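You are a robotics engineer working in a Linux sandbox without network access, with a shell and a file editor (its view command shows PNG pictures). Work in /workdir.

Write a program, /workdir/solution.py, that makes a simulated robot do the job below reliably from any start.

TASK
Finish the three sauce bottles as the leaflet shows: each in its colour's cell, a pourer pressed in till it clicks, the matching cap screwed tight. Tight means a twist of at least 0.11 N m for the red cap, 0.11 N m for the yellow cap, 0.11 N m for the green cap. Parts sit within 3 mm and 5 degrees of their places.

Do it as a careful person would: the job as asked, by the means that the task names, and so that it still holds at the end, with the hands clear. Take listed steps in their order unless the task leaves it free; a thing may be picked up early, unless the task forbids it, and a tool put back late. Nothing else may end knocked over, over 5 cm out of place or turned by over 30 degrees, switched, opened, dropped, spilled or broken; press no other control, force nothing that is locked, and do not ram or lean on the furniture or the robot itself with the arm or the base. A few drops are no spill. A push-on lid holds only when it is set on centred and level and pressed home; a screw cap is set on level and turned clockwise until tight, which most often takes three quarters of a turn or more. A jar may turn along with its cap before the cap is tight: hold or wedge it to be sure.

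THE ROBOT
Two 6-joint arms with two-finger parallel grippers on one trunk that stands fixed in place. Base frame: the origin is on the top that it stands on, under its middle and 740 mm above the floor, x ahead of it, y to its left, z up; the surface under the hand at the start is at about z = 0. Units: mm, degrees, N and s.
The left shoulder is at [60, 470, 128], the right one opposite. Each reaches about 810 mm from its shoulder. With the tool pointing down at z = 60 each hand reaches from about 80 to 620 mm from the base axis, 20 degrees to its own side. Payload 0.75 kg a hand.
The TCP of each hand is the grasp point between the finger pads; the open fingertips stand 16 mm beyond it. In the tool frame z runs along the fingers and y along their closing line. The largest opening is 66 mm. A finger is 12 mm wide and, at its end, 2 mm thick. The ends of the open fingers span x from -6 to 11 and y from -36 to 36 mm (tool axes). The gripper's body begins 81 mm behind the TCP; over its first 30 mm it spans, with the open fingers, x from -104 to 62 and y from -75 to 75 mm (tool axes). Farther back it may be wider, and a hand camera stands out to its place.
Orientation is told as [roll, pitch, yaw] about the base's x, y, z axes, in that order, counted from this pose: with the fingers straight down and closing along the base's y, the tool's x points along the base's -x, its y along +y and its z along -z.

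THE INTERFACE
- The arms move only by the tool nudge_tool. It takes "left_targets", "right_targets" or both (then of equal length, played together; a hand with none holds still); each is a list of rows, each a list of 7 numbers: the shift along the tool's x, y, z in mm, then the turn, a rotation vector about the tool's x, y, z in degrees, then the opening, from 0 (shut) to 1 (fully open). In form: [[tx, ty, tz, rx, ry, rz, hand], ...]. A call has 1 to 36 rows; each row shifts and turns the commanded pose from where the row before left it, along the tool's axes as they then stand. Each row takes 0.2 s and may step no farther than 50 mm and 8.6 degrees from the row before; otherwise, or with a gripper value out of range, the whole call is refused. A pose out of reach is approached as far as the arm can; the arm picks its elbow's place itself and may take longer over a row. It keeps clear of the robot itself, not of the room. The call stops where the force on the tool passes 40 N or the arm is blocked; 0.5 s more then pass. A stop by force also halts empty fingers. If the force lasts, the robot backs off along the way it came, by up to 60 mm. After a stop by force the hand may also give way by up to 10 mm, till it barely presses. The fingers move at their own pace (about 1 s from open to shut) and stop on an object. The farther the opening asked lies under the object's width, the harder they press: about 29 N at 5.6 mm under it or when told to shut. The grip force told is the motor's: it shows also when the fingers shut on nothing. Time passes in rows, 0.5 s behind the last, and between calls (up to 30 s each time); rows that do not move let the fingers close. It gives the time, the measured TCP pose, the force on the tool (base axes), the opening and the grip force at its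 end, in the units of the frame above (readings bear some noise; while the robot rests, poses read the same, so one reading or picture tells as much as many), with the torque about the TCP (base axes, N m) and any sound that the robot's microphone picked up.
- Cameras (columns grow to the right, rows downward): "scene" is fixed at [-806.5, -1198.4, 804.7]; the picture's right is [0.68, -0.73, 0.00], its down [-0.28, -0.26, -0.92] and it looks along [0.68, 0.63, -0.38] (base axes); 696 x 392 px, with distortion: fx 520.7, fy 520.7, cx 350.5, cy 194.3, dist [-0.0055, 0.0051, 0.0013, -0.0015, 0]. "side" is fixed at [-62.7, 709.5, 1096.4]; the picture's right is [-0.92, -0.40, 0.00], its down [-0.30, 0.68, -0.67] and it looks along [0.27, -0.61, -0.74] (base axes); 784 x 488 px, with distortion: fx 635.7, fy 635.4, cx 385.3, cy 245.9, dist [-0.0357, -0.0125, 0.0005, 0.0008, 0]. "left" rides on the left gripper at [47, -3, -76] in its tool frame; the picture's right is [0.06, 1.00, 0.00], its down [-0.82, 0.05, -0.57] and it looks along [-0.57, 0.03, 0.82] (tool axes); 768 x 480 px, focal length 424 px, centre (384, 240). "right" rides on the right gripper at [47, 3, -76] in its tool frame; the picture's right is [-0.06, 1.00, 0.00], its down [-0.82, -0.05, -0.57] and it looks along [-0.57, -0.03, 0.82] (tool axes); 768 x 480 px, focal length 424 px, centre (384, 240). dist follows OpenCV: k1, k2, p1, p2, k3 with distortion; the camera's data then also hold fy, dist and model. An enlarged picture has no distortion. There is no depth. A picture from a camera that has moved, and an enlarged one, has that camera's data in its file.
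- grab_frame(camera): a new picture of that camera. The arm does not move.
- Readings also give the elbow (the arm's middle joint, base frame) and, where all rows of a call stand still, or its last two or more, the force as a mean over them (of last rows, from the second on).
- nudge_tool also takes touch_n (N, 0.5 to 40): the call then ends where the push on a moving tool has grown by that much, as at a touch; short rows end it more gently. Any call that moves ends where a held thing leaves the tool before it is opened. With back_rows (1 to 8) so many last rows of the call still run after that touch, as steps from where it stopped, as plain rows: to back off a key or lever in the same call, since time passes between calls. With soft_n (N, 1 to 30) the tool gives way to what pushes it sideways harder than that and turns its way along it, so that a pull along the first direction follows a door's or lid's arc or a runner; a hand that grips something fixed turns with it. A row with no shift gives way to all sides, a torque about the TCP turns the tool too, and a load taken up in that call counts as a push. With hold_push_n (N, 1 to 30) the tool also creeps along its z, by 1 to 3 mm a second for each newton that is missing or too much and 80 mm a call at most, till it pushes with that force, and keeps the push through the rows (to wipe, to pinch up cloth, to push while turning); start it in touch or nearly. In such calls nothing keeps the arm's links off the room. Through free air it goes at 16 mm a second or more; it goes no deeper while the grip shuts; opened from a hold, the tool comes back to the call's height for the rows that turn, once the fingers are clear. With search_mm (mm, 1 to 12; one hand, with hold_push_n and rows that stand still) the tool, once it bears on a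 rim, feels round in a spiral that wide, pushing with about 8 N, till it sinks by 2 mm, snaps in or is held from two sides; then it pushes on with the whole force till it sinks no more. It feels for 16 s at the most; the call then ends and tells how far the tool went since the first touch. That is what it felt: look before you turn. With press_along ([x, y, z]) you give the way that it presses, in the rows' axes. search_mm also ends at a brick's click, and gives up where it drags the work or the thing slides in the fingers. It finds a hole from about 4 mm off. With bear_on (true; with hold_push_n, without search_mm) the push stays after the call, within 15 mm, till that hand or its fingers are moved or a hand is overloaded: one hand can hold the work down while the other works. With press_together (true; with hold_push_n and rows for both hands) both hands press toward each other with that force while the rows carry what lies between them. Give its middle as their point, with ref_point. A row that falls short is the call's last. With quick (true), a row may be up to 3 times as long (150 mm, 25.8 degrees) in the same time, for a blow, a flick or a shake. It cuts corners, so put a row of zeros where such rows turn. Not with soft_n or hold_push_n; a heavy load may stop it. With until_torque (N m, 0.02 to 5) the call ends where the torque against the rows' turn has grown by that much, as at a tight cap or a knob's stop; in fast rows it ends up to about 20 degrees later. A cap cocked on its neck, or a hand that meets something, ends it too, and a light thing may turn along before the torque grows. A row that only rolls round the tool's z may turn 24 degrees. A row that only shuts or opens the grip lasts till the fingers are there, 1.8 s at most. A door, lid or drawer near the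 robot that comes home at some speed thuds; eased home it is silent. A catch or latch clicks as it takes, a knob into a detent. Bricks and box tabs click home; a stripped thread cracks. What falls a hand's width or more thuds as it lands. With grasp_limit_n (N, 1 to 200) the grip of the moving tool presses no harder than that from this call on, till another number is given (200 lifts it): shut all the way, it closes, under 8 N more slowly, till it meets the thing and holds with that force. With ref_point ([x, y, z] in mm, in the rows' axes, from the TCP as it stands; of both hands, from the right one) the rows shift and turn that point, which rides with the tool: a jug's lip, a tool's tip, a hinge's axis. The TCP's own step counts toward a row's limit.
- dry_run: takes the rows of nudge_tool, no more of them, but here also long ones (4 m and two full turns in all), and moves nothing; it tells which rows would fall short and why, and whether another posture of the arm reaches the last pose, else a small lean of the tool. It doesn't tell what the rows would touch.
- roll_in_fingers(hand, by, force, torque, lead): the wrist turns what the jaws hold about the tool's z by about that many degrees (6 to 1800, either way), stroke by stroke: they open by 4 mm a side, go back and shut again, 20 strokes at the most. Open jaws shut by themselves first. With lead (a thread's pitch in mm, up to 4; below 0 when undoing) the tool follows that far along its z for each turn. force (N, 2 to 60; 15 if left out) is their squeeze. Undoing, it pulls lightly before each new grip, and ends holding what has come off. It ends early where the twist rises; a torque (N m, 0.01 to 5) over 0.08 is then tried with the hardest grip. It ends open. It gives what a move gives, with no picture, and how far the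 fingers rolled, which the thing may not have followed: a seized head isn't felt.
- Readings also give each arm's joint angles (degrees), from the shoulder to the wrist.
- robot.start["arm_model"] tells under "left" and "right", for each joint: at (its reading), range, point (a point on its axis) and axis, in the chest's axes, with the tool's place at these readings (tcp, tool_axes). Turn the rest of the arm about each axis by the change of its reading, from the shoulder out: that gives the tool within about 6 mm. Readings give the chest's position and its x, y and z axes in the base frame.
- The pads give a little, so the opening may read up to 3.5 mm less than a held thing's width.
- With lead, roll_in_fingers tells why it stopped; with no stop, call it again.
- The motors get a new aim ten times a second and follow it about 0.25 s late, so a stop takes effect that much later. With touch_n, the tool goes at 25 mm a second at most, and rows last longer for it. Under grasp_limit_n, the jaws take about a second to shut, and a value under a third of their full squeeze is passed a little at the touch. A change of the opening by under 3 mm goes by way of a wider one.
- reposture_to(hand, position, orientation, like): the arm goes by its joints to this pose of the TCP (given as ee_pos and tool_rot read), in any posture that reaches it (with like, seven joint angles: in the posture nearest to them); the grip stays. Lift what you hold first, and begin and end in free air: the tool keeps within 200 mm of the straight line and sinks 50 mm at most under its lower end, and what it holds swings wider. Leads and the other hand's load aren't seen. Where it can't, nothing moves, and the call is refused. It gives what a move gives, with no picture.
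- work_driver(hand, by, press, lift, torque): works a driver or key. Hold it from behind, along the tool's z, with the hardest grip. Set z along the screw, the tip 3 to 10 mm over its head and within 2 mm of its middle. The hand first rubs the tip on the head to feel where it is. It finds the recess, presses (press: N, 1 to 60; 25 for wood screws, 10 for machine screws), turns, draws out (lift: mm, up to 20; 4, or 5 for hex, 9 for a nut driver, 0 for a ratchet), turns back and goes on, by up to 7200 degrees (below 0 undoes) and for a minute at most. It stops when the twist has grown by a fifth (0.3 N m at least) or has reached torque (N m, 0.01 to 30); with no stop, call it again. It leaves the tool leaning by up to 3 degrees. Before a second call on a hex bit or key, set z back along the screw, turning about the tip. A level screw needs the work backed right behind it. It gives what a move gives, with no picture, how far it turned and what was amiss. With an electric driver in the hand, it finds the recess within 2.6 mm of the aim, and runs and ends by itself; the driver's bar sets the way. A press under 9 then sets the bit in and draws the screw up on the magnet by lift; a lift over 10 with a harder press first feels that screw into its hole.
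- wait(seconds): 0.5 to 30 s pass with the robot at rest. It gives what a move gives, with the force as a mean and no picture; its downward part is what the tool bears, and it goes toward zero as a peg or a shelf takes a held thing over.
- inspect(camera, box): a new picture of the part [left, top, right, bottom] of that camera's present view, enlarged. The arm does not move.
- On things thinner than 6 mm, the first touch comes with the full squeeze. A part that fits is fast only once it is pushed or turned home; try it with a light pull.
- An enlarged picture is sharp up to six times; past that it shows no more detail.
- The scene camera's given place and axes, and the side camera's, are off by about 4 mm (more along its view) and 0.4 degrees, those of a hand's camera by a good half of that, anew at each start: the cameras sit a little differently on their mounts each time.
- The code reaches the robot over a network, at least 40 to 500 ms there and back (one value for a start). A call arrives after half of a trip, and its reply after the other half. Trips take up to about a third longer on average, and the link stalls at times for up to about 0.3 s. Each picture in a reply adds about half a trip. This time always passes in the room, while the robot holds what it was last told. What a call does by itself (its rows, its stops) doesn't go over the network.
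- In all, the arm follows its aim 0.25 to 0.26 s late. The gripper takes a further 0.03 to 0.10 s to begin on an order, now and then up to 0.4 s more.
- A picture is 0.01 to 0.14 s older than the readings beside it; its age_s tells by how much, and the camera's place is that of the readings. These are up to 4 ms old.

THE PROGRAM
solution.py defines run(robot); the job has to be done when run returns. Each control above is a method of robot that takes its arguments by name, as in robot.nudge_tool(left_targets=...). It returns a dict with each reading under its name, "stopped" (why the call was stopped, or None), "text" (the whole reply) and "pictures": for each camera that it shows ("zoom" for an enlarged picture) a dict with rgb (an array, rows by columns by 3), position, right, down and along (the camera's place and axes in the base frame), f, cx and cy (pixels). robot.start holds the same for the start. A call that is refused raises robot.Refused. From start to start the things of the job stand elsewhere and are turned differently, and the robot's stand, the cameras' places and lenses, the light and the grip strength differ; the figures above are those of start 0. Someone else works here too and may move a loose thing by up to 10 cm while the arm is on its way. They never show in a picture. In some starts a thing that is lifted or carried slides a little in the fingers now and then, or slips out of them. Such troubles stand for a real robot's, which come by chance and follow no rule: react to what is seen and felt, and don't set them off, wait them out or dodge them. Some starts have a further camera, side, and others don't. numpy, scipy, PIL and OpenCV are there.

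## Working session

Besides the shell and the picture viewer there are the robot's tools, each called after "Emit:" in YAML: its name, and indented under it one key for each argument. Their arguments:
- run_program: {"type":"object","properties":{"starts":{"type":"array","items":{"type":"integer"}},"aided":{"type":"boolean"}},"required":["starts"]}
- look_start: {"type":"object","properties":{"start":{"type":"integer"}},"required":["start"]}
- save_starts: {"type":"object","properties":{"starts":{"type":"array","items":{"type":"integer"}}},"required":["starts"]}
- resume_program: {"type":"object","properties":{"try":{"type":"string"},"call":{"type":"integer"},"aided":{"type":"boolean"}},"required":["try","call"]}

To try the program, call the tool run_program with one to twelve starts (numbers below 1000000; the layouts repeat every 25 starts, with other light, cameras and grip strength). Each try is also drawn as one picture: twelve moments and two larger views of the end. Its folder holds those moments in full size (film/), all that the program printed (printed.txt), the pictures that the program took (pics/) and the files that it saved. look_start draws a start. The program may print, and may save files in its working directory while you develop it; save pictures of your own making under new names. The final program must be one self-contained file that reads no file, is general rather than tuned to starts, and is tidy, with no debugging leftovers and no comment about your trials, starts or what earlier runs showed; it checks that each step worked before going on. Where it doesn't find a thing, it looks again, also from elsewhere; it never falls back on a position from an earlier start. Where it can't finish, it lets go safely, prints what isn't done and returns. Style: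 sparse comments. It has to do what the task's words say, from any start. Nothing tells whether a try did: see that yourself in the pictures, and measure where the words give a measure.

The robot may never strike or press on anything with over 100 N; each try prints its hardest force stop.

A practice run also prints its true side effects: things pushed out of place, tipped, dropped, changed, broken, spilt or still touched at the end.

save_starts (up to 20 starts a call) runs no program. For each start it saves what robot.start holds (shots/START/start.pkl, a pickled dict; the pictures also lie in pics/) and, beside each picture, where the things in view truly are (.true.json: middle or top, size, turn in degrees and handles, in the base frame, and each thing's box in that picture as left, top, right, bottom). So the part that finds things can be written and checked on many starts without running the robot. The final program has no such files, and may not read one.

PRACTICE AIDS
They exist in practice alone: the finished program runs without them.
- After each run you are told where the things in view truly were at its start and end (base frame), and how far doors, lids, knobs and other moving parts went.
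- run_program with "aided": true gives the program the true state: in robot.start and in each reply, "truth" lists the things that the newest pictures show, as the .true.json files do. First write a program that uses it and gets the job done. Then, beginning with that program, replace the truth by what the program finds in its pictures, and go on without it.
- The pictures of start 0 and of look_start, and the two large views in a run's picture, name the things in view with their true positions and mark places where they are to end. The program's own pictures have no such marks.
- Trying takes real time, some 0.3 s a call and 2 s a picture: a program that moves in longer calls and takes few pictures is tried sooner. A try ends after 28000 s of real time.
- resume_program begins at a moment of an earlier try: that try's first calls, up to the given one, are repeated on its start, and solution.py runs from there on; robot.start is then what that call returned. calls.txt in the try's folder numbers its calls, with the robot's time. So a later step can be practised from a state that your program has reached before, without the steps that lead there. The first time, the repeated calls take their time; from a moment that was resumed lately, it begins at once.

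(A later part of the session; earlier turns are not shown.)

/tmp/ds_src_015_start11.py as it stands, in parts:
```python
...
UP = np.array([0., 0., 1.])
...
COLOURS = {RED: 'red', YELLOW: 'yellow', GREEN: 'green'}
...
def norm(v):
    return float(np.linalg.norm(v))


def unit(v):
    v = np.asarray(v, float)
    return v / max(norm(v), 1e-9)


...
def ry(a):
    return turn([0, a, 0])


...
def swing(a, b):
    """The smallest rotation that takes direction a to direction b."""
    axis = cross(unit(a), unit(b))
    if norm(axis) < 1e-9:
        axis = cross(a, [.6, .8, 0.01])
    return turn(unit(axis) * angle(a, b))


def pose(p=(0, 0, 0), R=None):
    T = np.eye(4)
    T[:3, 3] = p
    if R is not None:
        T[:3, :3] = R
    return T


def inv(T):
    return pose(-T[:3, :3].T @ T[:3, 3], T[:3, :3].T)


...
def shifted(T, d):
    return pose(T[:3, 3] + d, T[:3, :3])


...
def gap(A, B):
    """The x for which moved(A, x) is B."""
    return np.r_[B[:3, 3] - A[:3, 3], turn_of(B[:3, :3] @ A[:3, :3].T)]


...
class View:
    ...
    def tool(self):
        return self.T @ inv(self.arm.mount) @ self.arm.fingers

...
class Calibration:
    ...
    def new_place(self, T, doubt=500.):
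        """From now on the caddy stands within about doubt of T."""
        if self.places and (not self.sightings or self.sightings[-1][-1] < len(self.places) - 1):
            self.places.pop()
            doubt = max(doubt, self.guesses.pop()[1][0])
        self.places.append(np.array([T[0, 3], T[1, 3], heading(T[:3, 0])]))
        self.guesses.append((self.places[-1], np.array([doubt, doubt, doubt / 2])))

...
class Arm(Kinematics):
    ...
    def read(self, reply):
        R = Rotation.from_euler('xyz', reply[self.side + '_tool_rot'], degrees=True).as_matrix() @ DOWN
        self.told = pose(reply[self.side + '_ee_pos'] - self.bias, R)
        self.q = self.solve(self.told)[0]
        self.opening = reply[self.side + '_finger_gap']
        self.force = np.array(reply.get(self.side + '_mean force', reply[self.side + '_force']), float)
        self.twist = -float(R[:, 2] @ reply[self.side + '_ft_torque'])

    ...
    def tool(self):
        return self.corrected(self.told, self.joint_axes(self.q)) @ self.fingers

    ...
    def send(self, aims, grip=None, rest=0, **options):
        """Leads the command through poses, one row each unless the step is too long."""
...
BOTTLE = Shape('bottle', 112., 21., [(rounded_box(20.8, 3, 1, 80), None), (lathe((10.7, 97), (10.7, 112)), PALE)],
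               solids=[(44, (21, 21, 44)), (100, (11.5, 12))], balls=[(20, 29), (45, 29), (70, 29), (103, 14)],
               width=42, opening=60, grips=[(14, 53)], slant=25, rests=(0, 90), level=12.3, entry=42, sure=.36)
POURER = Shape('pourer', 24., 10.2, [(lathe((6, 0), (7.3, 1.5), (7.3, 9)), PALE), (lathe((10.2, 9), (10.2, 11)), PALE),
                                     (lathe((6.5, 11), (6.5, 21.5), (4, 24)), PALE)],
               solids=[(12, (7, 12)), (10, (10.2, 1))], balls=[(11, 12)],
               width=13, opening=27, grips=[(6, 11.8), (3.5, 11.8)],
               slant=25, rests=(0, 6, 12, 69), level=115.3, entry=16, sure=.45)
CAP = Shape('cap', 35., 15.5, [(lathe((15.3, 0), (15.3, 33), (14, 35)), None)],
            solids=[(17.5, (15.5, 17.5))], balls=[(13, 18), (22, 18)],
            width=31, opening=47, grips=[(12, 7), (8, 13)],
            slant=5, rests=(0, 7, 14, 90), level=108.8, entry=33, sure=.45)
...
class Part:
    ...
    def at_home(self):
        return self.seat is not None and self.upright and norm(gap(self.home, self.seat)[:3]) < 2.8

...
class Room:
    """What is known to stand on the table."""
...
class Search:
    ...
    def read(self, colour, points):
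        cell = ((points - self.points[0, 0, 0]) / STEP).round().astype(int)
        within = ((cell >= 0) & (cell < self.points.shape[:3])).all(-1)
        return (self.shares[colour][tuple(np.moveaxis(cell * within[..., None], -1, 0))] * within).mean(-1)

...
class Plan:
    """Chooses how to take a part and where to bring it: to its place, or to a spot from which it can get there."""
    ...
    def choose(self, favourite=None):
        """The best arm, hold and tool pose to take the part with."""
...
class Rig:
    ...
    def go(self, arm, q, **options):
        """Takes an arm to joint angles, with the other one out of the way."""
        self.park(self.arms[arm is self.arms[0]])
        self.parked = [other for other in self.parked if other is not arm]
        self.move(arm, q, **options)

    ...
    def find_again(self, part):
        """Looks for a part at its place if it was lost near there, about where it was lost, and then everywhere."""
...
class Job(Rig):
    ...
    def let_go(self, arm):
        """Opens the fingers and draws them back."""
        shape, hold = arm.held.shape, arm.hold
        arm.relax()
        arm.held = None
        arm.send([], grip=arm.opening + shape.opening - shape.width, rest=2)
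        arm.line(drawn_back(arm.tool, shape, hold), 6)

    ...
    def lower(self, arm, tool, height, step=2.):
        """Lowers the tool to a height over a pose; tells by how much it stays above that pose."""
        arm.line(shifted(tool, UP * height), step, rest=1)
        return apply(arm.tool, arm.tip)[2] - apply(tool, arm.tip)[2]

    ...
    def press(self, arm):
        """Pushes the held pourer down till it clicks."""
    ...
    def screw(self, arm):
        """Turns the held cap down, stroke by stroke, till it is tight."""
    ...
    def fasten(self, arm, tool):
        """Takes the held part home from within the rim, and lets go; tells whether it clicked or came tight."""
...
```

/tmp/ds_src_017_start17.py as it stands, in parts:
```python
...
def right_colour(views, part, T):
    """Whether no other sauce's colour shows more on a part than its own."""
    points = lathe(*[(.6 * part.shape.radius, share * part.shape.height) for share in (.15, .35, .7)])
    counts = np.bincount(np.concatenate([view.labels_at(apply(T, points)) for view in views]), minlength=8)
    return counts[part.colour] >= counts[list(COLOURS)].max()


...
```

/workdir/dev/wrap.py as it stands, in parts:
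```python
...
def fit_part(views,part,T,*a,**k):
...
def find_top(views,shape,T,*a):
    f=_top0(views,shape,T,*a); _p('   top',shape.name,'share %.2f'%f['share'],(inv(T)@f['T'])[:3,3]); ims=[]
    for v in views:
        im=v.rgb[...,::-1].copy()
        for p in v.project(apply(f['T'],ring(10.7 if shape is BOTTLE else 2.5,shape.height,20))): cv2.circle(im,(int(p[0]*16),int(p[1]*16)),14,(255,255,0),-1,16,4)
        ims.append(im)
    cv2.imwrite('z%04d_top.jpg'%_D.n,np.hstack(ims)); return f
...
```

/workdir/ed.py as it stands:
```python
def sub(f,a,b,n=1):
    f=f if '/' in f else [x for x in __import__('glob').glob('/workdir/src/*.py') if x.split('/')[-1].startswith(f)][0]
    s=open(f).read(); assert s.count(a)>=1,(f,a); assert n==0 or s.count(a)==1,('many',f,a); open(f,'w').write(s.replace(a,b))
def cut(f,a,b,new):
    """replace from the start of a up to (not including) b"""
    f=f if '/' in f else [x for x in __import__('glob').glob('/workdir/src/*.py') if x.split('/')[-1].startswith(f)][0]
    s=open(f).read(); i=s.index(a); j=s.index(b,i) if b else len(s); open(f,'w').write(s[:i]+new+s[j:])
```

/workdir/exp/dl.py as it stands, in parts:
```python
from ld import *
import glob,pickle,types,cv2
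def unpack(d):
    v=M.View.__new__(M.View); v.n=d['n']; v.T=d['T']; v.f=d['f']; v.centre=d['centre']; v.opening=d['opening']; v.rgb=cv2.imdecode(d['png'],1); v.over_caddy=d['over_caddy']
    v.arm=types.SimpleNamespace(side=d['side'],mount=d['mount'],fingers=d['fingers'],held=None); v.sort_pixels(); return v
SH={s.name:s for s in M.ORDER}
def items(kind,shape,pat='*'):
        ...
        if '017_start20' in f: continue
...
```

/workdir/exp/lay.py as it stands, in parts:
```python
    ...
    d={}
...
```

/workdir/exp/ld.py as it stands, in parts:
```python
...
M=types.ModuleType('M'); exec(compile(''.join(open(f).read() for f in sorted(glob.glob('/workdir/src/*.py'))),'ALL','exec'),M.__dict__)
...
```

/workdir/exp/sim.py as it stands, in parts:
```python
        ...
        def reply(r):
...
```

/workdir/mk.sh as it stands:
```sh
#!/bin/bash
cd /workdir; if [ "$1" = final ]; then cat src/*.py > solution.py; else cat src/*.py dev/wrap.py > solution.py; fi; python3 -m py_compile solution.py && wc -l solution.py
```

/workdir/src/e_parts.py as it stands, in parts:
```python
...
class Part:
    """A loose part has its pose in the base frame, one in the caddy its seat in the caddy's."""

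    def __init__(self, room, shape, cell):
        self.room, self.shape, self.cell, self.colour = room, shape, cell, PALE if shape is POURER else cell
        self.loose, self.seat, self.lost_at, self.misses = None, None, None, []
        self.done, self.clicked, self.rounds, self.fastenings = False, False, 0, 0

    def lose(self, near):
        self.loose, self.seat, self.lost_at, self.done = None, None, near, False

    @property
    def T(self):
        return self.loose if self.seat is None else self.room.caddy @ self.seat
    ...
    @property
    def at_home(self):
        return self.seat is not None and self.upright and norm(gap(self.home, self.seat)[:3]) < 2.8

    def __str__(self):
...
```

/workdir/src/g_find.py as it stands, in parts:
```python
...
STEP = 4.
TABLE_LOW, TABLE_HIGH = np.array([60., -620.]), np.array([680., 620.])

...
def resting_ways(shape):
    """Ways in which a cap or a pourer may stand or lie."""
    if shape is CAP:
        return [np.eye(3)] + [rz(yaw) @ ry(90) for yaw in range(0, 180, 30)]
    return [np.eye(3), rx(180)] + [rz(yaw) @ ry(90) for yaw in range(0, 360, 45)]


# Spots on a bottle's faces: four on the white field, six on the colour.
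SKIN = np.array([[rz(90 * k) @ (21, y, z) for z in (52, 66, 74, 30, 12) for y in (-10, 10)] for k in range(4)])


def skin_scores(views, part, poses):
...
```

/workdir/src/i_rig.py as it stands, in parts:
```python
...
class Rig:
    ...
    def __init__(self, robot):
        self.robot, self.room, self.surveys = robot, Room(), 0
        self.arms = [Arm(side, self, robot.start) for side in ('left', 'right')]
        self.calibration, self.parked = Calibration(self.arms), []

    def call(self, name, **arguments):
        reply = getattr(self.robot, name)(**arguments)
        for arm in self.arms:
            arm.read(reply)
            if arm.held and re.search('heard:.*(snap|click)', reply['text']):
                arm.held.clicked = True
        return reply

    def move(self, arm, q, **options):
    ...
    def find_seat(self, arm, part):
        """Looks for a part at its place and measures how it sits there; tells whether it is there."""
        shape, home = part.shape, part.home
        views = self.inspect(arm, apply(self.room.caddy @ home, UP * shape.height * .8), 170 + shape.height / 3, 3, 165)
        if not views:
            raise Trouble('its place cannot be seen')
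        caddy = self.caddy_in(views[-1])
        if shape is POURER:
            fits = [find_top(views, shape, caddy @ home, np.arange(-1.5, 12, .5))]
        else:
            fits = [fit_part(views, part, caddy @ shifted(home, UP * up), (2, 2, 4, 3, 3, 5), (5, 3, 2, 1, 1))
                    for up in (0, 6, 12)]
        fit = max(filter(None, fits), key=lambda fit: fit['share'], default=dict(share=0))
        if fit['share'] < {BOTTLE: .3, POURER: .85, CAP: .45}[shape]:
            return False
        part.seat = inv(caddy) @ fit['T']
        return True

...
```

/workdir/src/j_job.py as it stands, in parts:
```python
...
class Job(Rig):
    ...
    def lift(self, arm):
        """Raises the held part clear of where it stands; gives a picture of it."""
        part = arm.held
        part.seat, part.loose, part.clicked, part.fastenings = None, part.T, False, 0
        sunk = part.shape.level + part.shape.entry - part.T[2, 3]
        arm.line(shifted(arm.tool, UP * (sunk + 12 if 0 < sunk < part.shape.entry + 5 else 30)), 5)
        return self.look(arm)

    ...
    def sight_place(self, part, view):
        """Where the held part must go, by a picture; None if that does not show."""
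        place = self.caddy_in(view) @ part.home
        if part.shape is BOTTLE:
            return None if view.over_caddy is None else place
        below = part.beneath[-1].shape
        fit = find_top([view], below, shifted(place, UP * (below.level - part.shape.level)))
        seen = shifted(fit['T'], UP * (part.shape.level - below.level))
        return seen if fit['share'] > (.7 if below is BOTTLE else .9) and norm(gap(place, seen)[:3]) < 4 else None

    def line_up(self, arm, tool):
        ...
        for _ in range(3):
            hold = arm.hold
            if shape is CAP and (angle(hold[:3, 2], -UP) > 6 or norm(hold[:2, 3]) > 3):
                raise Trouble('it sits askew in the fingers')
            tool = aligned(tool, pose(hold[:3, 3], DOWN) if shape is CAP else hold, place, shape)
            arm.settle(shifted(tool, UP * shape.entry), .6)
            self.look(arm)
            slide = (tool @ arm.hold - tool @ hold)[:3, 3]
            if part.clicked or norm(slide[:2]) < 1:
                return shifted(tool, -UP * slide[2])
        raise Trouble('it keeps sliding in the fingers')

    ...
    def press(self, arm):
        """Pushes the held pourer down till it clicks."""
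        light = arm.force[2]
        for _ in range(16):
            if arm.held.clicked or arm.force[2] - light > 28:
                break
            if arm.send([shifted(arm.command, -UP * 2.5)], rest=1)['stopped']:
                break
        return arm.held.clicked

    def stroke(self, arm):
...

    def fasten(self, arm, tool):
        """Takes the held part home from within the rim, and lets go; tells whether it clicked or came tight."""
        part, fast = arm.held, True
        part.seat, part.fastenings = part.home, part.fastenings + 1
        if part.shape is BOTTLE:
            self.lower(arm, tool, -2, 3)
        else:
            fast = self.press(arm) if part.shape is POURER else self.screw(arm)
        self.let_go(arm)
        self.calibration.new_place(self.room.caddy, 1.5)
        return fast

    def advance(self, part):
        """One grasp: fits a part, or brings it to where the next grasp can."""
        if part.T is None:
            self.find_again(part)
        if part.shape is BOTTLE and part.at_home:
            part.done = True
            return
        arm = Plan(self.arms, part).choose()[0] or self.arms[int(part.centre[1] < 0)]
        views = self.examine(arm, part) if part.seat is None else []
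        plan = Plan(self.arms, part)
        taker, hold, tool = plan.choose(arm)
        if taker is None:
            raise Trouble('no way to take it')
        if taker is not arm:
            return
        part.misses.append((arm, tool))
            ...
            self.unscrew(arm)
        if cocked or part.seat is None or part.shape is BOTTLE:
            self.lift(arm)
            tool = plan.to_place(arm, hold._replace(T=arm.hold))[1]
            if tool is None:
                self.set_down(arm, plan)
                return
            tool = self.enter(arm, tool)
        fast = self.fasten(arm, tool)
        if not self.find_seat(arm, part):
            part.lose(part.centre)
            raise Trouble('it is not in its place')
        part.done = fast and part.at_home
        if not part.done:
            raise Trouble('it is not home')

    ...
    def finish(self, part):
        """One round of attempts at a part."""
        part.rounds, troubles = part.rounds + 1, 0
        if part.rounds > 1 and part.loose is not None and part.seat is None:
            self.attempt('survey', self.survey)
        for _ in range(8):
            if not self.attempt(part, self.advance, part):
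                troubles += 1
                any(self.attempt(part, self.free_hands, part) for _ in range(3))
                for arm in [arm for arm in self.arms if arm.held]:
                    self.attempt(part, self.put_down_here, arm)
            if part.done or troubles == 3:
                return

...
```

```bash
cd /workdir && cat src/f_room.py; cat exp/fs.py; cat /tmp/fs1.txt | tail -40
```

```text
# ---------------------------------------------------------------- the room

def finger_points():
    levels = [-57, -48, -38, -29, -21, -14, -7, 0, 6, 11, 16]
    sections = zip(levels, np.interp(levels, [-50, -38, -20, 0, 16], [-28, -22, -15, -7, -1.5]),
                   np.interp(levels, [-50, -38, -20, 0, 16], [28, 22, 17, 12, 9]),
                   np.interp(levels, [-48, -40, -20, 0, 16], [45, 27, 18, 9, 2]))
    return np.array([(x, y, z, 0) for z, a, b, thick in sections for x in (a, (a + b) / 2, b) for y in (0, thick)])


FINGER = finger_points()
# Balls (x, y, z, radius) that cover the rail, the two cameras and the wrist.
PALM = np.array([(x, y, -88, 22) for x in (-23, 17) for y in (-63, -32, 0, 32, 63)] +
                [(51, -12, -82, 18), (51, 12, -82, 18), (-96, 0, -116, 33), (-62, 0, -116, 33)] +
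                [(0, 0, z, 46) for z in (-130, -165, -200)], float)
LEAFLET_LEAN, CLOTH_TOP = 26., 50.


def hand_balls(opening):
    finger = FINGER + [0, opening / 2, 0, 0]
    return np.concatenate([finger, finger * [1, -1, 1, 1], PALM])


def solid_distance(points, solids):
    """Signed distance to the nearest of boxes (pose, three half sizes) and cylinders (pose, radius, half height)."""
    frames = np.array([T for T, _ in solids])
    halves = np.array([half if len(half) == 3 else (half[0], np.inf, half[1]) for _, half in solids])
    axes = frames[:, :3, :3].transpose(2, 0, 1)
    x, y, z = abs(axes @ points.reshape(-1, 3).T - (axes * frames[:, :3, 3]).sum(2, keepdims=True))
    x = np.where(np.isinf(halves[:, 1:2]), np.sqrt(x * x + y * y), x)
    x, y, z = x - halves[:, :1], y - halves[:, 1:2], z - halves[:, 2:]
    outside = np.sqrt(np.maximum(x, 0) ** 2 + np.maximum(y, 0) ** 2 + np.maximum(z, 0) ** 2)
    return (outside + np.minimum(np.maximum(np.maximum(x, y), z), 0)).min(0).reshape(points.shape[:-1])


class Room:
    """What is known to stand on the table."""

    def __init__(self):
        self.caddy, self.leaflet, self.cloth, self.seen, self.boards = None, None, None, None, []
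        self.parts = [Part(self, shape, cell) for shape in (CAP, BOTTLE, POURER) for cell in COLOURS]

    def solids(self, skip=()):
        """The leaflet's frame has its origin amid its foot line and x pointing away from the robot."""
        foot, width = (pose([465, 0, 0]), 370) if self.leaflet is None else (self.leaflet, 214)
        found = [(pose(), (58, 75)), (pose(), (38, 130)), (pose([-10, 0, 0]), (28, 700)),
                 (foot @ pose(R=ry(LEAFLET_LEAN)) @ pose([60, 0, 130]), (64, width, 172))]
        found += [(pose([55, y, 0]), half) for y in (-470, 470) for half in ((110, 25), (75, 170))] + self.boards
        if self.caddy is not None:
            found.append((self.caddy @ pose(UP * CADDY_TOP / 2), (*CADDY_HALF, CADDY_TOP / 2)))
        for part in self.parts:
            if part.T is not None and part not in skip:
                found += part.shape.solids_at(part.T)
        return found

    def distance(self, points, skip=(), cloth=False):
        """From each point to the nearest thing other than the table; a cloth counts as 8 mm away at the least."""
        d = solid_distance(points, self.solids(skip))
        if cloth and self.cloth is not None:
            d = np.minimum(d, np.maximum(map_at(self.cloth, points), points[..., 2] - CLOTH_TOP) + 8)
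        return d

    def clearance(self, arm, qs, opening=None, skip=()):
        """How near hand, forearm and load come to anything at each set of joint angles.

        With an opening given the hand is at work: then its load, and the table under its fingers, don't count.
        """
        balls = hand_balls(opening or arm.opening)
        if arm.held and not opening:
            load = arm.held.shape.balls
            balls = np.r_[balls, np.c_[apply(arm.hold, load[:, :3]), load[:, 3]]]
        points = []
        for q in qs:
            joints = arm.joint_axes(q)
            forearm = np.linspace(joints[0][2], joints[0][3], 6)[1:5]
            points.append(np.r_[apply(arm.corrected(joints[2], joints) @ arm.fingers, balls[:, :3]), forearm])
        points, radii = np.array(points), np.r_[balls[:, 3], np.full(4, 40)]
        height = np.where(bool(opening) & (radii == 0), np.inf, points[..., 2])
        return (np.minimum(self.distance(points, (*skip, arm.held), True), height) - radii).min(1)

    def leeway(self, arm, qs):
        """By how much a way through joint angles keeps its distance; less is asked of it near its ends."""
        path = [qs[0]]
        for a, b in zip(qs, qs[1:]):
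            n = int(abs((b - a) / [2.5, 2.5, 3, 7, 7, 12]).max()) + 1
            path += [a + (b - a) * (k + 1) / n for k in range(n)]
        tips = np.array([arm.joint_axes(q)[2][:3, 3] for q in path])
        d = self.clearance(arm, path)
        asked = np.minimum(d[0] + .15 * np.linalg.norm(tips - tips[0], axis=1),
                           d[-1] + .15 * np.linalg.norm(tips - tips[-1], axis=1))
        return (d - np.minimum(asked, 24) + 2).min()

    def route(self, arm, goal):
        """Joint angles that lead to goal by the lowest clear way, or None."""
        best = -10, None
        for first, last in ((0, 0), (0, 50), (50, 0), (50, 50), (110, 0), (0, 110), (110, 110), (180, 60),
                            (60, 180), (180, 180), (260, 260)):
            vias = [raised(arm, arm.q, first), raised(arm, goal, last), goal]
            vias = [q for q in vias if q is not None]
            leeway = self.leeway(arm, [arm.q] + vias)
            if leeway >= 0:
                return vias
            best = max(best, (leeway, vias), key=lambda pair: pair[0])
        return best[1]


def raised(arm, q, height):
    """Joint angles with the hand that much higher, drawn in as far as it must be."""
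    T = arm.tool_at(q)
    inward = unit((arm.shoulder - T[:3, 3]) * [1, 1, 0])
    for back in (0, .15, .3, .5, .8) if height else ():
        q = arm.joints_for(shifted(T, (UP + inward * back) * height))
        if q is not None:
            return q
    return None


ATTITUDES = [rz(yaw) @ ry(-tilt) @ rx(roll) @ DOWN for yaw in range(-150, 151, 30)
             for tilt in (-15, 0, 18) for roll in (-20, 0, 20)]
SIGHT = unit([-.4, 0, .92])


def outlooks(arm, point, distance):
    """The reachable postures that show a point from that far, each with its line of sight."""
    facing = rz(heading(point - arm.shoulder))
    for R in ATTITUDES:
        R = facing @ R
        q = arm.joints_for(pose(point - R @ (SIGHT * distance + arm.mount[:3, 3]), R), 6)
        if q is not None:
            yield q, R @ SIGHT


def travel(a, b):
    return abs((a - b) * [1, 1, 1, .6, .6, .4]).max()


"""search on all stored surveys"""
from ld import *
def survey(run):
    views,caddy,parts,truth=load4(run)
    for v in views: v.sort_pixels()
    views=[v for v in views if v.n<=int([l.split()[0] for l in open(f'/workdir/runs/{run}/out.txt') if '> calibrate' in l][0])]
    room=M.Room(); room.caddy=caddy; M.map_table(room,views); S=M.Search(room,views,M.TABLE_LOW,M.TABLE_HIGH)
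    tc=[t for t in truth if 'caddy' in t['name']][0]; off=caddy[:3,3]-tc['centre']; off[2]=0; s=''
    best0=M.best_fit; last={}
    def bf(vs,part,g,r):
        f=best0(vs,part,g,r)
        if f: last[id(f['T'])]=f
        return f
    M.best_fit=bf
    for part in room.parts:
        part.loose=S.find(part)
        if part.loose is None: s+=' NONE'; continue
        name={'bottle':M.COLOURS[part.cell]+' sauce bottle','cap':M.COLOURS[part.cell]+' cap','pourer':'white pourer'}[part.shape.name]
        t=min([t for t in truth if t['name']==name],key=lambda t:M.norm(part.centre-off-t['centre']))
        e=M.norm(part.centre-off-t['centre']); s+=' %2.0f'%(100*last[id(part.loose)]['share'])+('!%d'%e if e>12 else '')
        if part.shape is M.BOTTLE:
            vs=S.views_of(part.centre); sc=[]
            for c in(1,2,3): sc.append(M.skin_scores(vs,types.SimpleNamespace(colour=c,room=room),part.T[None])[0])
            s+='(%.2f/%.2f)'%(sc[part.cell-1],max(sc[:part.cell-1]+sc[part.cell:]))
    M.best_fit=best0
    return '%-5s'%run[2:].replace('_start','s')+s
if __name__=='__main__':
    import multiprocessing as mp
    with mp.Pool(2) as p:
        for s in p.imap(survey,[r for r in SV if r!='014_start16']): print(s,flush=True)
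2s10  84 77 83 60(0.17/0.00) 70(0.53/0.00) 75(0.72/0.00) 68 67 72
2s17  82 80 85 57(0.11/0.00) 69(0.39/0.00) 66(0.64/0.00) 72 71 71
2s20  88 89 86 70(0.52/0.00) 69(0.70/0.00) 71(0.39/0.00) 72 75 74
3s1   88 78 85 73(0.73/0.00) 70(0.74/0.00) 72(0.48/0.00) 70 71 63
3s14  89 88 89 71(0.78/0.00) 75(0.84/0.00) 76(0.69/0.00) 64 64 59
3s4   87 84 89 64(0.62/0.00) 62(0.27/0.00) 71(0.29/0.00) 67 71 72
3s9   88 85 80 73(0.44/0.00) 77(0.37/0.00) 69(0.75/0.00) 70 60 67
4s0   87 85 82 66(0.24/0.00) 72(0.65/0.00) 75(0.52/0.00) 77 74 62
4s12  89 88 87 73(0.35/0.00) 73(0.44/0.00) 72(0.23/0.00) 81 73 46
4s13  85 83 85 70(0.28/0.00) 73(0.62/0.00) 71(0.25/0.00) 74 68 68
4s2   87 87 87 65(0.13/0.00) 62(0.38/0.00) 70(0.35/0.00) 71 61 63
4s3   86 86 86 68(0.58/0.00) 76(0.75/0.00) 73(0.61/0.00) 66 55 52
4s5   87 86 87 60(0.13/0.00) 71(0.74/0.00) 75(0.76/0.00) 65 71 64
4s7   82 83 82 72(0.65/0.00) 64(0.48/0.00) 81(0.76/0.00) 70 69 66
5s11  85 81 86 66(0.50/0.00) 72(0.70/0.00) 63(0.51/0.00) 71 70 66
5s15  74 77 75 68(0.49/0.00) 67(0.37/0.00) 73(0.23/0.00) 73 64 67
5s16  88 86 85 64(0.28/0.00) 71(0.65/0.00) 69(0.42/0.00) 78 64 67
5s18  86 87 84 65(0.68/0.00) 70(0.68/0.00) 74(0.70/0.00) 70 69 57
5s19  86 84 84 64(0.49/0.00) 74(0.61/0.00) 67(0.70/0.00) 69 72 67
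5s21  78 86 86 63(0.43/0.00) 72(0.59/0.00) 67(0.41/0.00) 71 66 66
5s22  85 82 88 64(0.17/0.00) 70(0.57/0.00) 70(0.63/0.00) 73 71 70
5s23  84 82 90 70(0.76/0.00) 72(0.47/0.00) 75(0.71/0.00) 60 68 67
5s24  76 83 86 66(0.20/0.00) 61(0.18/0.00) 76(0.75/0.00) 68 69 72
5s6   88 84 84 75(0.75/0.00) 69(0.68/0.00) 73(0.59/0.00) 72 71 66
5s8   85 85 83 60(0.72/0.00) 76(0.65/0.00) 76(0.79/0.00) 68 69 58
```

```bash
cd /workdir && n=$(grep -n "heard: pop" runs/017_start6/out.txt | cut -d: -f1); sed -n "$((n-50)),$((n+40))p" runs/017_start6/out.txt | cut -c1-170
```

```text
 272   550       truth white pourer [306.0, 121.0, 157.0] 1
 272   550     . l 3 [304.2 119.  177.5] g 12.0 F [  6.6 -10.3   2.6] tz 0.01 q6 11.4
 273   552       truth white pourer [310.0, 121.0, 142.0] 1
 273   552       truth white pourer [311.0, 196.0, 127.0] 0
 273   552     . l 7 [307.8 119.9 162.1] g 12.0 F [-1.1  0.2  4. ] tz 0.02 q6 11.5
 274   554       truth white pourer [310.0, 120.0, 146.0] 1
 274   554     . l 7 [307.3 118.9 166.1] g 12.0 F [-0.6 -0.1  6. ] tz 0.0 q6 11.3
 275   556     . l 7 [307.2 119.3 163.6] g 12.0 F [-0.8  0.   2.6] tz 0.06 q6 11.6
 275   556    settle 3 [-0.5 -0.1 -1.5  0.2 -0.  -0. ]
 276   556    hold T[ 7.9  0.3 32.5] z[-25.  -1. -97.] share 0.43 [-0.   0.  -0.1 -0.  -0.  -0. ]
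 276   556    caddy left  local [ 0.3 -0.1 -0.2  0.   0.  -0. ]
 276   556 < line_up T[305.  120.  148.6] z[ 17. -18. -97.] 
 276   556 INJECT DROP ypourer[ 173. -146.   13.] t0 4 7
 277   560       truth white pourer [311.0, 119.0, 127.0] 1
 277   560     . l 3 [308.7 118.9 157.4] g 0.0 F [ 1.4 -2.7 14.8] tz 0.0 q6 11.0 >> None heard: snap
 277   560 !  lower TROUBLE it slipped out of the fingers
 277   560 !  enter TROUBLE it slipped out of the fingers
 277   560 !  advance TROUBLE it slipped out of the fingers
 277   560 > free_hands ypourer
 278   562     . l 2 [308.7 118.3 157.9] g 0.0 F [ 5.7 -9.   4.3] tz 0.0 q6 10.1
 279   563     . l 2 [308.  118.5 157.1] g 26.7 F [ 5.5 -9.5  2.9] tz 0.01 q6 10.0
 280   565     . l 7 [301.4 128.4 198. ] g 26.7 F [ 0.8 -0.7 -7.9] tz -0.02 q6 10.1
 280   565 > advance ypourer
 280   565 > find_again ypourer
 280   565 > find_seat left ypourer
 281   568     . l 10 [304.8 151.6 220.5] g 66.0 F [-11.1   6.5  -5.9] tz 0.11 q6 45.1
 282   568    caddy left  added [-0.1 -0.  -0.1 -0.1  0.1 -0. ]
 283   572     . l 14 [307.   93.8 223.5] g 66.0 F [-7.5 14.  -8.1] tz -0.05 q6 152.0
 284   572    caddy left  added [-0.1  0.   0.2  0.   0.   0. ]
 285   575     . l 6 [266.4 110.7 219.8] g 66.0 F [  7.2 -12.7   5.8] tz 0.14 q6 134.2
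 286   575    caddy left  local [ 0.2 -0.  -0.1 -0.  -0.1 -0. ]
 286   575    top pourer share 1.00 [0.4 0.1 0.5]
 286   575 < find_seat True 
 286   575 < choose [left hold(slant 0 w 13 [ 3.5  0.  27.9]) T[307.1 117.1 143.7] z[   0.    0. -100.]] 
 286   575 < choose [left hold(slant 0 w 13 [ 3.5  0.  27.9]) T[307.1 117.1 143.7] z[   0.    0. -100.]] 
 286   575 > take left ypourer[305. 120. 128.] t0 hold(slant 0 w 13 [ 3.5  0.  27.9]) T[307.1 117.1 143.7] z[   0.    0. -100.] []
 287   580     . l 17 [308.6 115.8 175. ] g 27.1 F [-9.2 11.3 -4.9] tz 0.02 q6 5.4
 288   580    caddy left  added [ 0.2  0.1 -0.   0.   0.  -0. ]
 289   582     . l 7 [310.  115.1 168.6] g 27.1 F [ 1.3 -2.5  6. ] tz 0.06 q6 5.3
 290   585     . l 7 [311.2 117.3 167.6] g 27.1 F [1.6 0.3 5.7] tz -0.06 q6 5.2
 291   587     . l 7 [309.  115.1 167. ] g 27.1 F [ 0.7 -1.3  5. ] tz 0.02 q6 5.7
 292   589     . l 7 [308.3 116.2 167.8] g 27.1 F [ 0.9 -2.2  5.2] tz 0.0 q6 5.6
 293   591     . l 7 [309.4 116.  166.2] g 27.1 F [-5.   4.3 -1.4] tz 0.08 q6 5.5
 293   591    settle 5 [-0.   0.  -1.5  0.3 -0.  -0.1]
 294   593     . l 5 [309.  115.4 146. ] g 27.1 F [ 0.9 -2.5  5.2] tz -0.02 q6 5.2
 295   594     . l 3 [309.2 116.  144.6] g 12.0 F [ 1.2 -0.7  8.6] tz -0.01 q6 5.2
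 295   594 > fasten left T[307.1 117.1 143.7] z[   0.    0. -100.]
 295   594 > press left
 295   594 < press True 
 295   594 > let_go left
 296   596     . l 2 [309.7 116.1 144.9] g 12.0 F [ 4.6 -6.3  1.5] tz 0.0 q6 4.8 >> None heard: pop
 297   597     . l 2 [309.3 115.9 144.9] g 25.7 F [ 5.3 -8.6  1.6] tz 0.01 q6 4.7
 298   599     . l 4 [309.6 117.4 168.1] g 25.7 F [-0.4 -0.6 -7.9] tz 0.01 q6 4.6
 298   599 < fasten True 
 298   599 > find_seat left ypourer[305. 120. 127.] t0
 299   600     . l 3 [295.4 141.1 223.4] g 65.8 F [ 1.3 -0.5 -8.4] tz 0.05 q6 -0.7
 300   600    caddy left  added [-0.2  0.   0.2  0.  -0.   0. ]
 301   605     . l 18 [311.3  84.5 214.8] g 65.8 F [-8.  20.  -8.5] tz -0.14 q6 -112.1
 302   605    caddy left  added [-0.1 -0.1  0.4  0.   0.  -0. ]
 303   608     . l 10 [349.2 128.9 214.1] g 65.8 F [-15.6  16.3  -9. ] tz 0.09 q6 -66.5
 304   608    caddy left  local [ 0.7  0.4  1.   0.  -0.  -0.1]
 304   608    top pourer share 1.00 [ 1.1 -0.5 -0.5]
 304   608 < find_seat True 
 304   608 < next_part ycap[412. 125.  18.] t0 
 304   608 > finish ycap[412. 125.  18.] t0
 304   608 > advance ycap[412. 125.  18.] t0
 304   608 < choose [left hold(slant 0 w 31 [ 0.   0.  22.7]) T[411.8 124.5  23.5] z[  -0.    1. -100.]] 
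 304   608 > examine left ycap[412. 125.  18.] t0
 305   611     . l 5 [415.5 123.6 120.6] g 65.8 F [ 3.6 -3.1  4.9] tz 0.02 q6 -55.8
 306   611    caddy left  local [ 0.4 -0.3 -0.1  0.1 -0.1 -0. ]
 307   617     . l 22 [395.6 106.4 120.5] g 65.8 F [ 14.5 -14.6   1.8] tz -0.03 q6 92.3
 308   617    caddy left  local [ 0.3  0.1 -0.3 -0.   0.   0. ]
 309   620     . l 10 [419.5  98.  118.9] g 65.8 F [-4.7  4.2  0.6] tz -0.03 q6 152.0
 310   620    caddy left  local [ 0.5 -0.   0.   0.  -0.  -0. ]
 310   620    best cap ('0.87', array([ 0.4, -0.7,  1.8, -0.5, -0.3,  0.5]), 'T[412.2 124.    2.6] z[ -0.  -0. 100.]')
 310   620    hollow 306 0.04 T[412.1 124.   37.6] z[   0.    0. -100.]
 310   620    hollow 308 0.01 T[412.1 124.   37.6] z[   0.    0. -100.]
 310   620    hollow 310 0.01 T[412.1 124.   37.6] z[   0.    0. -100.]
 310   620 < examine [v306 v308 v310] 
 310   620 < choose [left hold(slant 0 w 31 [ 0.   0.  22.7]) T[412.1 124.   25.3] z[   0.    0. -100.]] 
 310   620 > take left ycap[412. 124.  20.] t0 hold(slant 0 w 31 [ 0.   0.  22.7]) T[412.1 124.   25.3] z[   0.    0. -100.] [v306 v308 v310]
 311   625     . l 19 [415.3 123.2  78.1] g 46.7 F [ 13.4 -14.5  -0.4] tz 0.03 q6 15.9
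 312   625    fit  cap 4 share 0.88 last 0.83 [-0.7  0.2  0.1 -0.1  0.   0. ]
 313   628     . l 7 [414.5 123.2  64.2] g 46.7 F [-2.6  1.9  2.6] tz 0.04 q6 15.6
 314   630     . l 7 [414.7 125.1  65.5] g 46.7 F [-0.3 -0.4  4.3] tz 0.0 q6 15.4
 314   630    settle 2 [-0.2  0.8  0.   0.2 -0.  -0.4]
 315   633     . l 9 [416.1 124.3  26.1] g 46.7 F [ 2.1 -1.8  5.3] tz -0.1 q6 15.8
 316   634     . l 3 [416.  124.6  25.5] g 30.5 F [-1.3  2.   6.2] tz 0.03 q6 16.1
 316   634 > lift left
 317   636       truth yellow cap [417.0, 125.0, 47.0] -47.0 0
 317   636     . l 7 [415.8 123.7  54.9] g 30.5 F [-1.   0.9 -6.8] tz 0.0 q6 16.1
```

```bash
cd /workdir && cp -r src /tmp/src_bak4 && cat > /tmp/e.py <<'EOF'
import sys; sys.path.insert(0,'/workdir')
from ed import *
sub('i','''        self.robot, self.room, self.surveys = robot, Room(), 0
''','''        self.robot, self.room, self.surveys, self.part = robot, Room(), 0, None
''')
sub('i','''            arm.read(reply)
            if arm.held and re.search('heard:.*(snap|click)', reply['text']):
                arm.held.clicked = True
''','''            arm.read(reply)
        sounds = re.findall('snap|click|pop', ' '.join(re.findall('heard:.*', reply['text'])))
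        if sounds and self.part and self.part.shape is POURER:
            self.part.fast = sounds[-1] != 'pop'
''')
cut('i','''        if shape is POURER:
            fits = [find_top''','''        part.seat = inv(caddy)''','''        if shape is CAP:
            fits = [fit_part(views, part, caddy @ shifted(home, UP * up), (2, 2, 4, 3, 3, 5), (5, 3, 2, 1, 1))
                    for up in (0, 6, 12)]
        else:
            fits = [find_top(views, shape, caddy @ home, np.arange(-1.5, 12, .5))]
        fit = max(filter(None, fits), key=lambda fit: fit['share'], default=dict(share=0))
        if fit['share'] < {BOTTLE: .62, POURER: .85, CAP: .45}[shape] or not right_colour(views, part, fit['T']):
            return False
''')
sub('e','''        self.done, self.clicked, self.rounds, self.fastenings = False, False, 0, 0
''','''        self.done, self.fast, self.rounds, self.fastenings = False, False, 0, 0
''')
sub('e','''    """A loose part has its pose in the base frame, one in the caddy its seat in the caddy's."""
''','''    """A loose part has its pose in the base frame, one in the caddy its seat in the caddy's.

    It is fast once it has clicked or come tight.
    """
''')
sub('e','''    def at_home(self):
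        return self.seat is not None and self.upright and norm(gap(self.home, self.seat)[:3]) < 2.8
''','''    def fitted(self):
        return (self.seat is not None and self.upright and norm(gap(self.home, self.seat)[:3]) < 2.8
                and (self.fast or self.shape is BOTTLE))
''')
sub('j','part.seat, part.loose, part.clicked, part.fastenings','part.seat, part.loose, part.fast, part.fastenings')
sub('j','(.7 if below is BOTTLE else .9)','(.65 if below is BOTTLE else .9)')
sub('j','if part.clicked or norm','if part.fast or norm')
sub('j','''            if arm.held.clicked or arm.force[2] - light > 28:
                break
            if arm.send([shifted(arm.command, -UP * 2.5)], rest=1)['stopped']:
                break
        return arm.held.clicked
''','''            if arm.held.fast or arm.force[2] - light > 28:
                return
            if arm.send([shifted(arm.command, -UP * 2.5)], rest=1)['stopped']:
                return
''')
cut('j','''    def fasten(self''','''        arm = Plan(self.arms, part).choose()[0]''','''    def fasten(self, arm, tool):
        """Takes the held part home from within the rim, and lets go."""
        part = arm.held
        part.seat, part.fastenings = part.home, part.fastenings + 1
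        if part.shape is BOTTLE:
            self.lower(arm, tool, -2, 3)
        elif part.shape is POURER:
            self.press(arm)
        else:
            part.fast = self.screw(arm)
        self.let_go(arm)
        self.calibration.new_place(self.room.caddy, 1.5)

    def advance(self, part):
        """One grasp: fits a part, or brings it to where the next grasp can."""
        if part.T is None:
            self.find_again(part)
            part.done = part.fitted
        if part.done:
            return
''')
sub('j','''        fast = self.fasten(arm, tool)
''','''        self.fasten(arm, tool)
''')
sub('j','''        part.done = fast and part.at_home
''','''        part.done = part.fitted
''')
sub('j','''        part.rounds, troubles = part.rounds + 1, 0
''','''        self.part, part.rounds, troubles = part, part.rounds + 1, 0
''')
EOF
python3 /tmp/e.py; grep -n "clicked\|at_home" src/*.py dev/wrap.py
```

```text
src/e_parts.py:52:    It is fast once it has clicked or come tight.
```

```bash
cd /workdir && cat > /tmp/e.py <<'EOF'
import sys; sys.path.insert(0,'/workdir')
from ed import *
sub('j','''            self.find_again(part)
            part.done = part.fitted
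        if part.done:
            return
''','''            self.find_again(part)
        if part.fitted:
            part.done = True
            return
''')
sub('i','''        if fit['share'] < {BOTTLE: .62, POURER: .85, CAP: .45}[shape] or not right_colour(views, part, fit['T']):
            return False
''','''        if fit['share'] < {BOTTLE: .62, POURER: .85, CAP: .45}[shape]:
            return False
        if shape is BOTTLE and not right_colour(views, part, fit['T']):
            return False
''')
sub('g','np.array([60., -620.])','np.array([-20., -620.])')
EOF
python3 /tmp/e.py; cat exp/ld.py | head -40; ./mk.sh; cd exp; time OMP_NUM_THREADS=1 python3 fs.py > /tmp/fs2.txt; diff /tmp/fs1.txt /tmp/fs2.txt
```

```text
import sys,glob,pickle,types; sys.path[:0]=['/workdir','/workdir/exp']
import numpy as np,cv2
from mont import mont
from lay import things
np.set_printoptions(linewidth=200,suppress=True,precision=2)
M=types.ModuleType('M'); exec(compile(''.join(open(f).read() for f in sorted(glob.glob('/workdir/src/*.py'))),'ALL','exec'),M.__dict__)
def load(run):
    out,caddy,arms=pickle.load(open(f'/workdir/runs/{run}/log.pkl','rb')); views=[]
    files=sorted(glob.glob(f'/workdir/runs/{run}/pics/*_left.png')+glob.glob(f'/workdir/runs/{run}/pics/*_right.png')); assert len(files)==len(out),(len(files),len(out))
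    for d,fn in zip(out,files):
        v=M.View.__new__(M.View); v.__dict__.update({k:d[k] for k in d if k!='tool'})
        v.arm=types.SimpleNamespace(mount=M.inv(d['tool'])@d['T'],fingers=np.eye(4),side=d['side']); v.place=lambda:None
        v.rgb=cv2.imread(fn)[...,::-1].copy(); v.sort_pixels(); views.append(v)
    return views,caddy
RUNS=['010_start%d'%s for s in (0,1,6,9,13,14,19,22)]
def load2(run):
    out,caddy=pickle.load(open(f'/workdir/runs/{run}/log.pkl','rb'))[:2]; views=[]
    for d in out:
        v=M.View.__new__(M.View); v.__dict__.update({k:d[k] for k in d if k not in('tool','png')})
        tool=d.get('tool',d['T']@M.inv(M.pose([47,0,-76],np.array([[0,1,0],[-.82,0,-.57],[-.57,0,.82]]).T)))
        v.arm=types.SimpleNamespace(mount=M.inv(tool)@d['T'],fingers=np.eye(4),side=d['side']); v.place=lambda:None
        v.rgb=cv2.imdecode(d['png'],1)[...,::-1].copy(); v.sort_pixels(); views.append(v)
    return views,caddy
def load3(run):
    out,caddy=pickle.load(open('/tmp/views_%s.pkl'%run,'rb')); views={}
    for n,d in out.items():
        v=M.View.__new__(M.View); v.__dict__.update({k:d[k] for k in d if k!='tool'}); v.n=n
        v.arm=types.SimpleNamespace(mount=M.inv(d['tool'])@d['T'],fingers=np.eye(4)); v.place=lambda:None; views[n]=v
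    return views,caddy
def crop(v,point,half=24,scale=9):
    xy=v.project(np.array([point]))[0]; r=half*v.f/M.norm(point-v.T[:3,3]); s=scale*half/r
    A=np.array([[s,0,half*scale-s*xy[0]],[0,s,half*scale-s*xy[1]]])
    return cv2.warpAffine(v.rgb[...,::-1],A,(2*half*scale,)*2,flags=cv2.INTER_CUBIC),A
def dots(im,A,xy,c=(255,255,0)):
    for p in np.c_[xy,np.ones(len(xy))]@A.T: cv2.circle(im,(int(p[0]*16),int(p[1]*16)),20,c,-1,16,4)
SV=sorted(f[8:-4] for f in glob.glob('/tmp/sv_*.pkl'))
def load4(run):
    out,caddy,parts,truth=pickle.load(open('/tmp/sv_%s.pkl'%run,'rb')); views=[]
    for n,d in out.items():
        v=M.View.__new__(M.View); v.__dict__.update({k:d[k] for k in d if k not in('tool','png')}); v.n=n
2159 solution.py
15c15
< 5s11  85 81 86 66(0.50/0.00) 72(0.70/0.00) 63(0.51/0.00) 71 70 66
---
> 5s11  85 81 86 66(0.50/0.00) 72(0.70/0.00) 63(0.51/0.00) 72 70 66
real	3m12.486s
user	6m4.032s
sys	0m4.264s
```

```bash
cd /workdir/exp && cat > t11.py <<'EOF'
from dl import *
import itertools
np.set_printoptions(precision=1,suppress=True)
def one(it):
    run,part,views,h0,h1,cad=it
    view=views[0]; tool=view.tool; res=[]
    down=M.unit(-tool[2,:3]*[1,0,1]); axes=np.kron(np.eye(2),tool[:3,:3]@M.swing(M.UP,down))
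    for slide,pitch in itertools.product((0,3,6,10,-3,-6),(0,-4,4,-8,8)):
        slid=int(bool(slide or pitch))
        fit=M.fit_part([view],part,tool@M.pose(down*slide,M.ry(pitch))@h0,axes*(.25,.4,.5+slid/2,.4,.5+slid/2,.6),(3,2,1.5,1,1)[1-slid:],.5,swell=1.5)
        if fit: res.append((fit['share']-.04*slid-.005*abs(pitch),slide,pitch,fit))
    res.sort(key=lambda r:-r[0]); old=[r for r in res if r[1]>=0]
    if not res: return
    a,b=res[0],old[0]
    flag='  <<<' if a[0]>b[0]+.01 else ''
    print(run,M.COLOURS[part.cell][0],view.n,'old %.2f'%b[0],b[1:3],M.gap(h0,M.inv(tool)@b[3]['T']),*(('new %.2f'%a[0],a[1:3],M.gap(h0,M.inv(tool)@a[3]['T'])) if flag else ()),flag,flush=True)
for it in items('held','bottle',sys.argv[1]): one(it)
EOF
(OMP_NUM_THREADS=1 python3 t11.py '17*' > /tmp/a1.txt & OMP_NUM_THREADS=1 python3 t11.py '1[0-6]*' > /tmp/a2.txt; wait); wc -l /tmp/a1.txt /tmp/a2.txt; grep -h "<<<" /tmp/a1.txt /tmp/a2.txt | cut -c1-170; echo; grep "017_start17 g" /tmp/a1.txt | cut -c1-100
```

```text
   56 /tmp/a1.txt
  235 /tmp/a2.txt
  291 total
017_start17 r 72 old 0.44 (0, 4) [ 0.   0.  -2.2 -0.2  0.  -0.1] new 0.46 (-3, 0) [-1.6 -0.2 -1.7  0.  -1.2  0. ]   <<<
017_start17 g 143 old 0.18 (6, -4) [-6.5  0.4  7.3 -0.6 -6.8 -0.1] new 0.21 (-6, -4) [-4.1 -0.5 -5.7  0.  -2.3 -0.1]   <<<
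017_start17 g 144 old 0.17 (6, -4) [-6.5  0.4  7.5 -0.6 -6.9 -0.1] new 0.24 (-6, -4) [-4.1 -0.5 -5.5  0.1 -2.3 -0. ]   <<<
017_start17 g 146 old 0.19 (10, -4) [-7.  -0.1  9.  -0.4 -7.2 -0.1] new 0.26 (-3, -4) [-4.2  0.  -5.  -0.  -1.9 -0.3]   <<<
017_start17 g 148 old 0.27 (0, 0) [-1.5 -0.1 -0.9 -0.1 -0.5 -0.3] new 0.29 (-6, 0) [-1.4 -1.5 -6.8  0.8  0.1 -0.2]   <<<
017_start17 g 160 old 0.24 (0, 0) [ 0.1 -0.  -1.   0.2  1.  -0. ] new 0.28 (-6, 0) [ 0.6 -0.9 -7.1  0.7  2.   0.1]   <<<
017_start6 g 102 old 0.50 (0, 4) [ 0.2  0.6 -2.5 -0.5  0.2  0.1] new 0.59 (-6, 0) [-0.6  0.6 -2.2 -0.5 -0.1  0.1]   <<<
015_start18 g 74 old 0.37 (0, 0) [ 0.1 -0.2 -0.2  0.3  0.   0.3] new 0.39 (-3, 0) [ 0.7  0.1 -2.  -0.1  0.2  0.1]   <<<
015_start18 r 106 old 0.38 (0, 0) [-0.2  0.  -1.3 -0.   0.6  0. ] new 0.41 (-3, 0) [-0.2  0.1 -2.3 -0.1  0.4  0. ]   <<<
015_start21 g 107 old 0.35 (3, 4) [ 0.1  0.2 -3.6 -0.2 -0.4  0.3] new 0.39 (-3, 0) [-1.1  0.2 -2.6 -0.2 -0.5  0.4]   <<<
015_start21 g 130 old 0.51 (0, 4) [ 0.2 -0.2 -4.1  0.3 -0.2 -0. ] new 0.59 (-3, -4) [-1.7 -0.5 -2.3  0.4 -0.3 -0.1]   <<<
015_start21 g 131 old 0.50 (0, 4) [ 0.2 -0.2 -4.   0.3 -0.2  0. ] new 0.58 (-3, -4) [-1.7 -0.4 -2.3  0.4 -0.3 -0.1]   <<<
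015_start24 g 218 old 0.47 (0, 4) [ 0.   0.1 -3.5 -0.1 -0.4 -0.1] new 0.56 (-3, -4) [-1.9  0.3 -2.1 -0.2 -0.7 -0.1]   <<<
015_start6 g 102 old 0.46 (0, 4) [ 0.1  0.7 -3.7 -0.7  0.1  0.3] new 0.55 (-6, -4) [-1.7  0.8 -2.6 -0.8 -0.3  0.1]   <<<
015_start6 g 103 old 0.46 (0, 4) [ 0.1  0.7 -3.7 -0.7  0.1  0.2] new 0.55 (-3, -4) [-1.7  0.8 -2.6 -0.8 -0.3  0.1]   <<<
015_start6 g 105 old 0.36 (0, 0) [-0.9  0.3 -0.9 -0.1 -0.4 -0.2] new 0.49 (-3, -4) [-1.6  0.8 -2.6 -0.8 -0.3  0.1]   <<<
015_start6 g 107 old 0.25 (0, 0) [-1.6  0.5 -0.8 -0.5 -1.2  0.1] new 0.42 (-3, -4) [-1.5  0.6 -2.5 -0.6 -0.2  0.2]   <<<
015_start6 g 114 old 0.26 (0, 0) [-1.7  0.7 -0.7 -0.7 -1.3  0.1] new 0.44 (-6, -4) [-1.6  0.7 -2.6 -0.7 -0.3  0.1]   <<<
015_start8 g 159 old 0.49 (0, 4) [ 0.2 -0.4 -3.   0.3 -0.2 -0.1] new 0.56 (-3, -4) [-1.7 -0.3 -1.7  0.3 -0.6 -0. ]   <<<
015_start8 g 160 old 0.47 (0, 4) [ 0.2 -0.4 -3.   0.3 -0.2 -0.1] new 0.58 (-3, -4) [-1.6 -0.2 -1.7  0.2 -0.5 -0. ]   <<<
016_start15 y 109 old 0.56 (3, 0) [-0.8 -0.1 -2.8  0.1 -0.4 -0.1] new 0.57 (-3, 0) [-0.9 -0.1 -2.9  0.2 -0.5 -0.1]   <<<
016_start16 r 183 old 0.46 (3, 0) [-1.5  0.4 -0.6 -0.2 -1.1  0. ] new 0.47 (-3, -4) [-5.1 -0.1 -2.1 -0.  -3.9 -0. ]   <<<
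016_start19 y 153 old 0.53 (0, 0) [-0.7  0.2 -0.2 -0.  -0.6  0.3] new 0.54 (-6, 0) [-0.1  0.6 -1.7  0.1 -0.3  0.5]   <<<
016_start23 g 108 old 0.35 (0, 4) [ 1.   0.2 -3.7 -0.2 -0.4 -0. ] new 0.48 (-3, -4) [-2.2 -0.1 -4.4 -0.  -2.4 -0.3]   <<<

017_start17 g 111 old 0.33 (3, 0) [-1.9  0.3  3.4 -0.2 -2.9  0.4] 
017_start17 g 112 old 0.35 (0, 0) [-0.5 -0.1 -0.1  0.1 -0.5  0.1] 
017_start17 g 114 old 0.28 (3, 0) [ 0.6 -0.1  0.2  0.1  0.5  0.2] 
017_start17 g 116 old 0.27 (0, 0) [-0.  -0.   0.   0.  -0.1  0. ] 
017_start17 g 121 old 0.27 (0, 0) [-0.3  0.3  0.1 -0.2 -0.4  0.1] 
017_start17 g 143 old 0.18 (6, -4) [-6.5  0.4  7.3 -0.6 -6.8 -0.1] new 0.21 (-6, -4) [-4.1 -0.5 -5.7
017_start17 g 144 old 0.17 (6, -4) [-6.5  0.4  7.5 -0.6 -6.9 -0.1] new 0.24 (-6, -4) [-4.1 -0.5 -5.5
017_start17 g 146 old 0.19 (10, -4) [-7.  -0.1  9.  -0.4 -7.2 -0.1] new 0.26 (-3, -4) [-4.2  0.  -5.
017_start17 g 148 old 0.27 (0, 0) [-1.5 -0.1 -0.9 -0.1 -0.5 -0.3] new 0.29 (-6, 0) [-1.4 -1.5 -6.8  
017_start17 g 153 old 0.30 (0, 0) [-1.7  0.  -0.8  0.  -0.9  0.2] 
017_start17 g 158 old 0.27 (0, 0) [-0.1 -0.2 -1.   0.1  0.4  0.1] 
017_start17 g 160 old 0.24 (0, 0) [ 0.1 -0.  -1.   0.2  1.  -0. ] new 0.28 (-6, 0) [ 0.6 -0.9 -7.1  
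017_start17 g 162 old 0.26 (0, 0) [ 0.3  0.4 -1.2 -0.   0.9 -0.1] 
017_start17 g 167 old 0.27 (0, 0) [ 0.  -0.2 -1.   0.2  0.6  0.2] 
```

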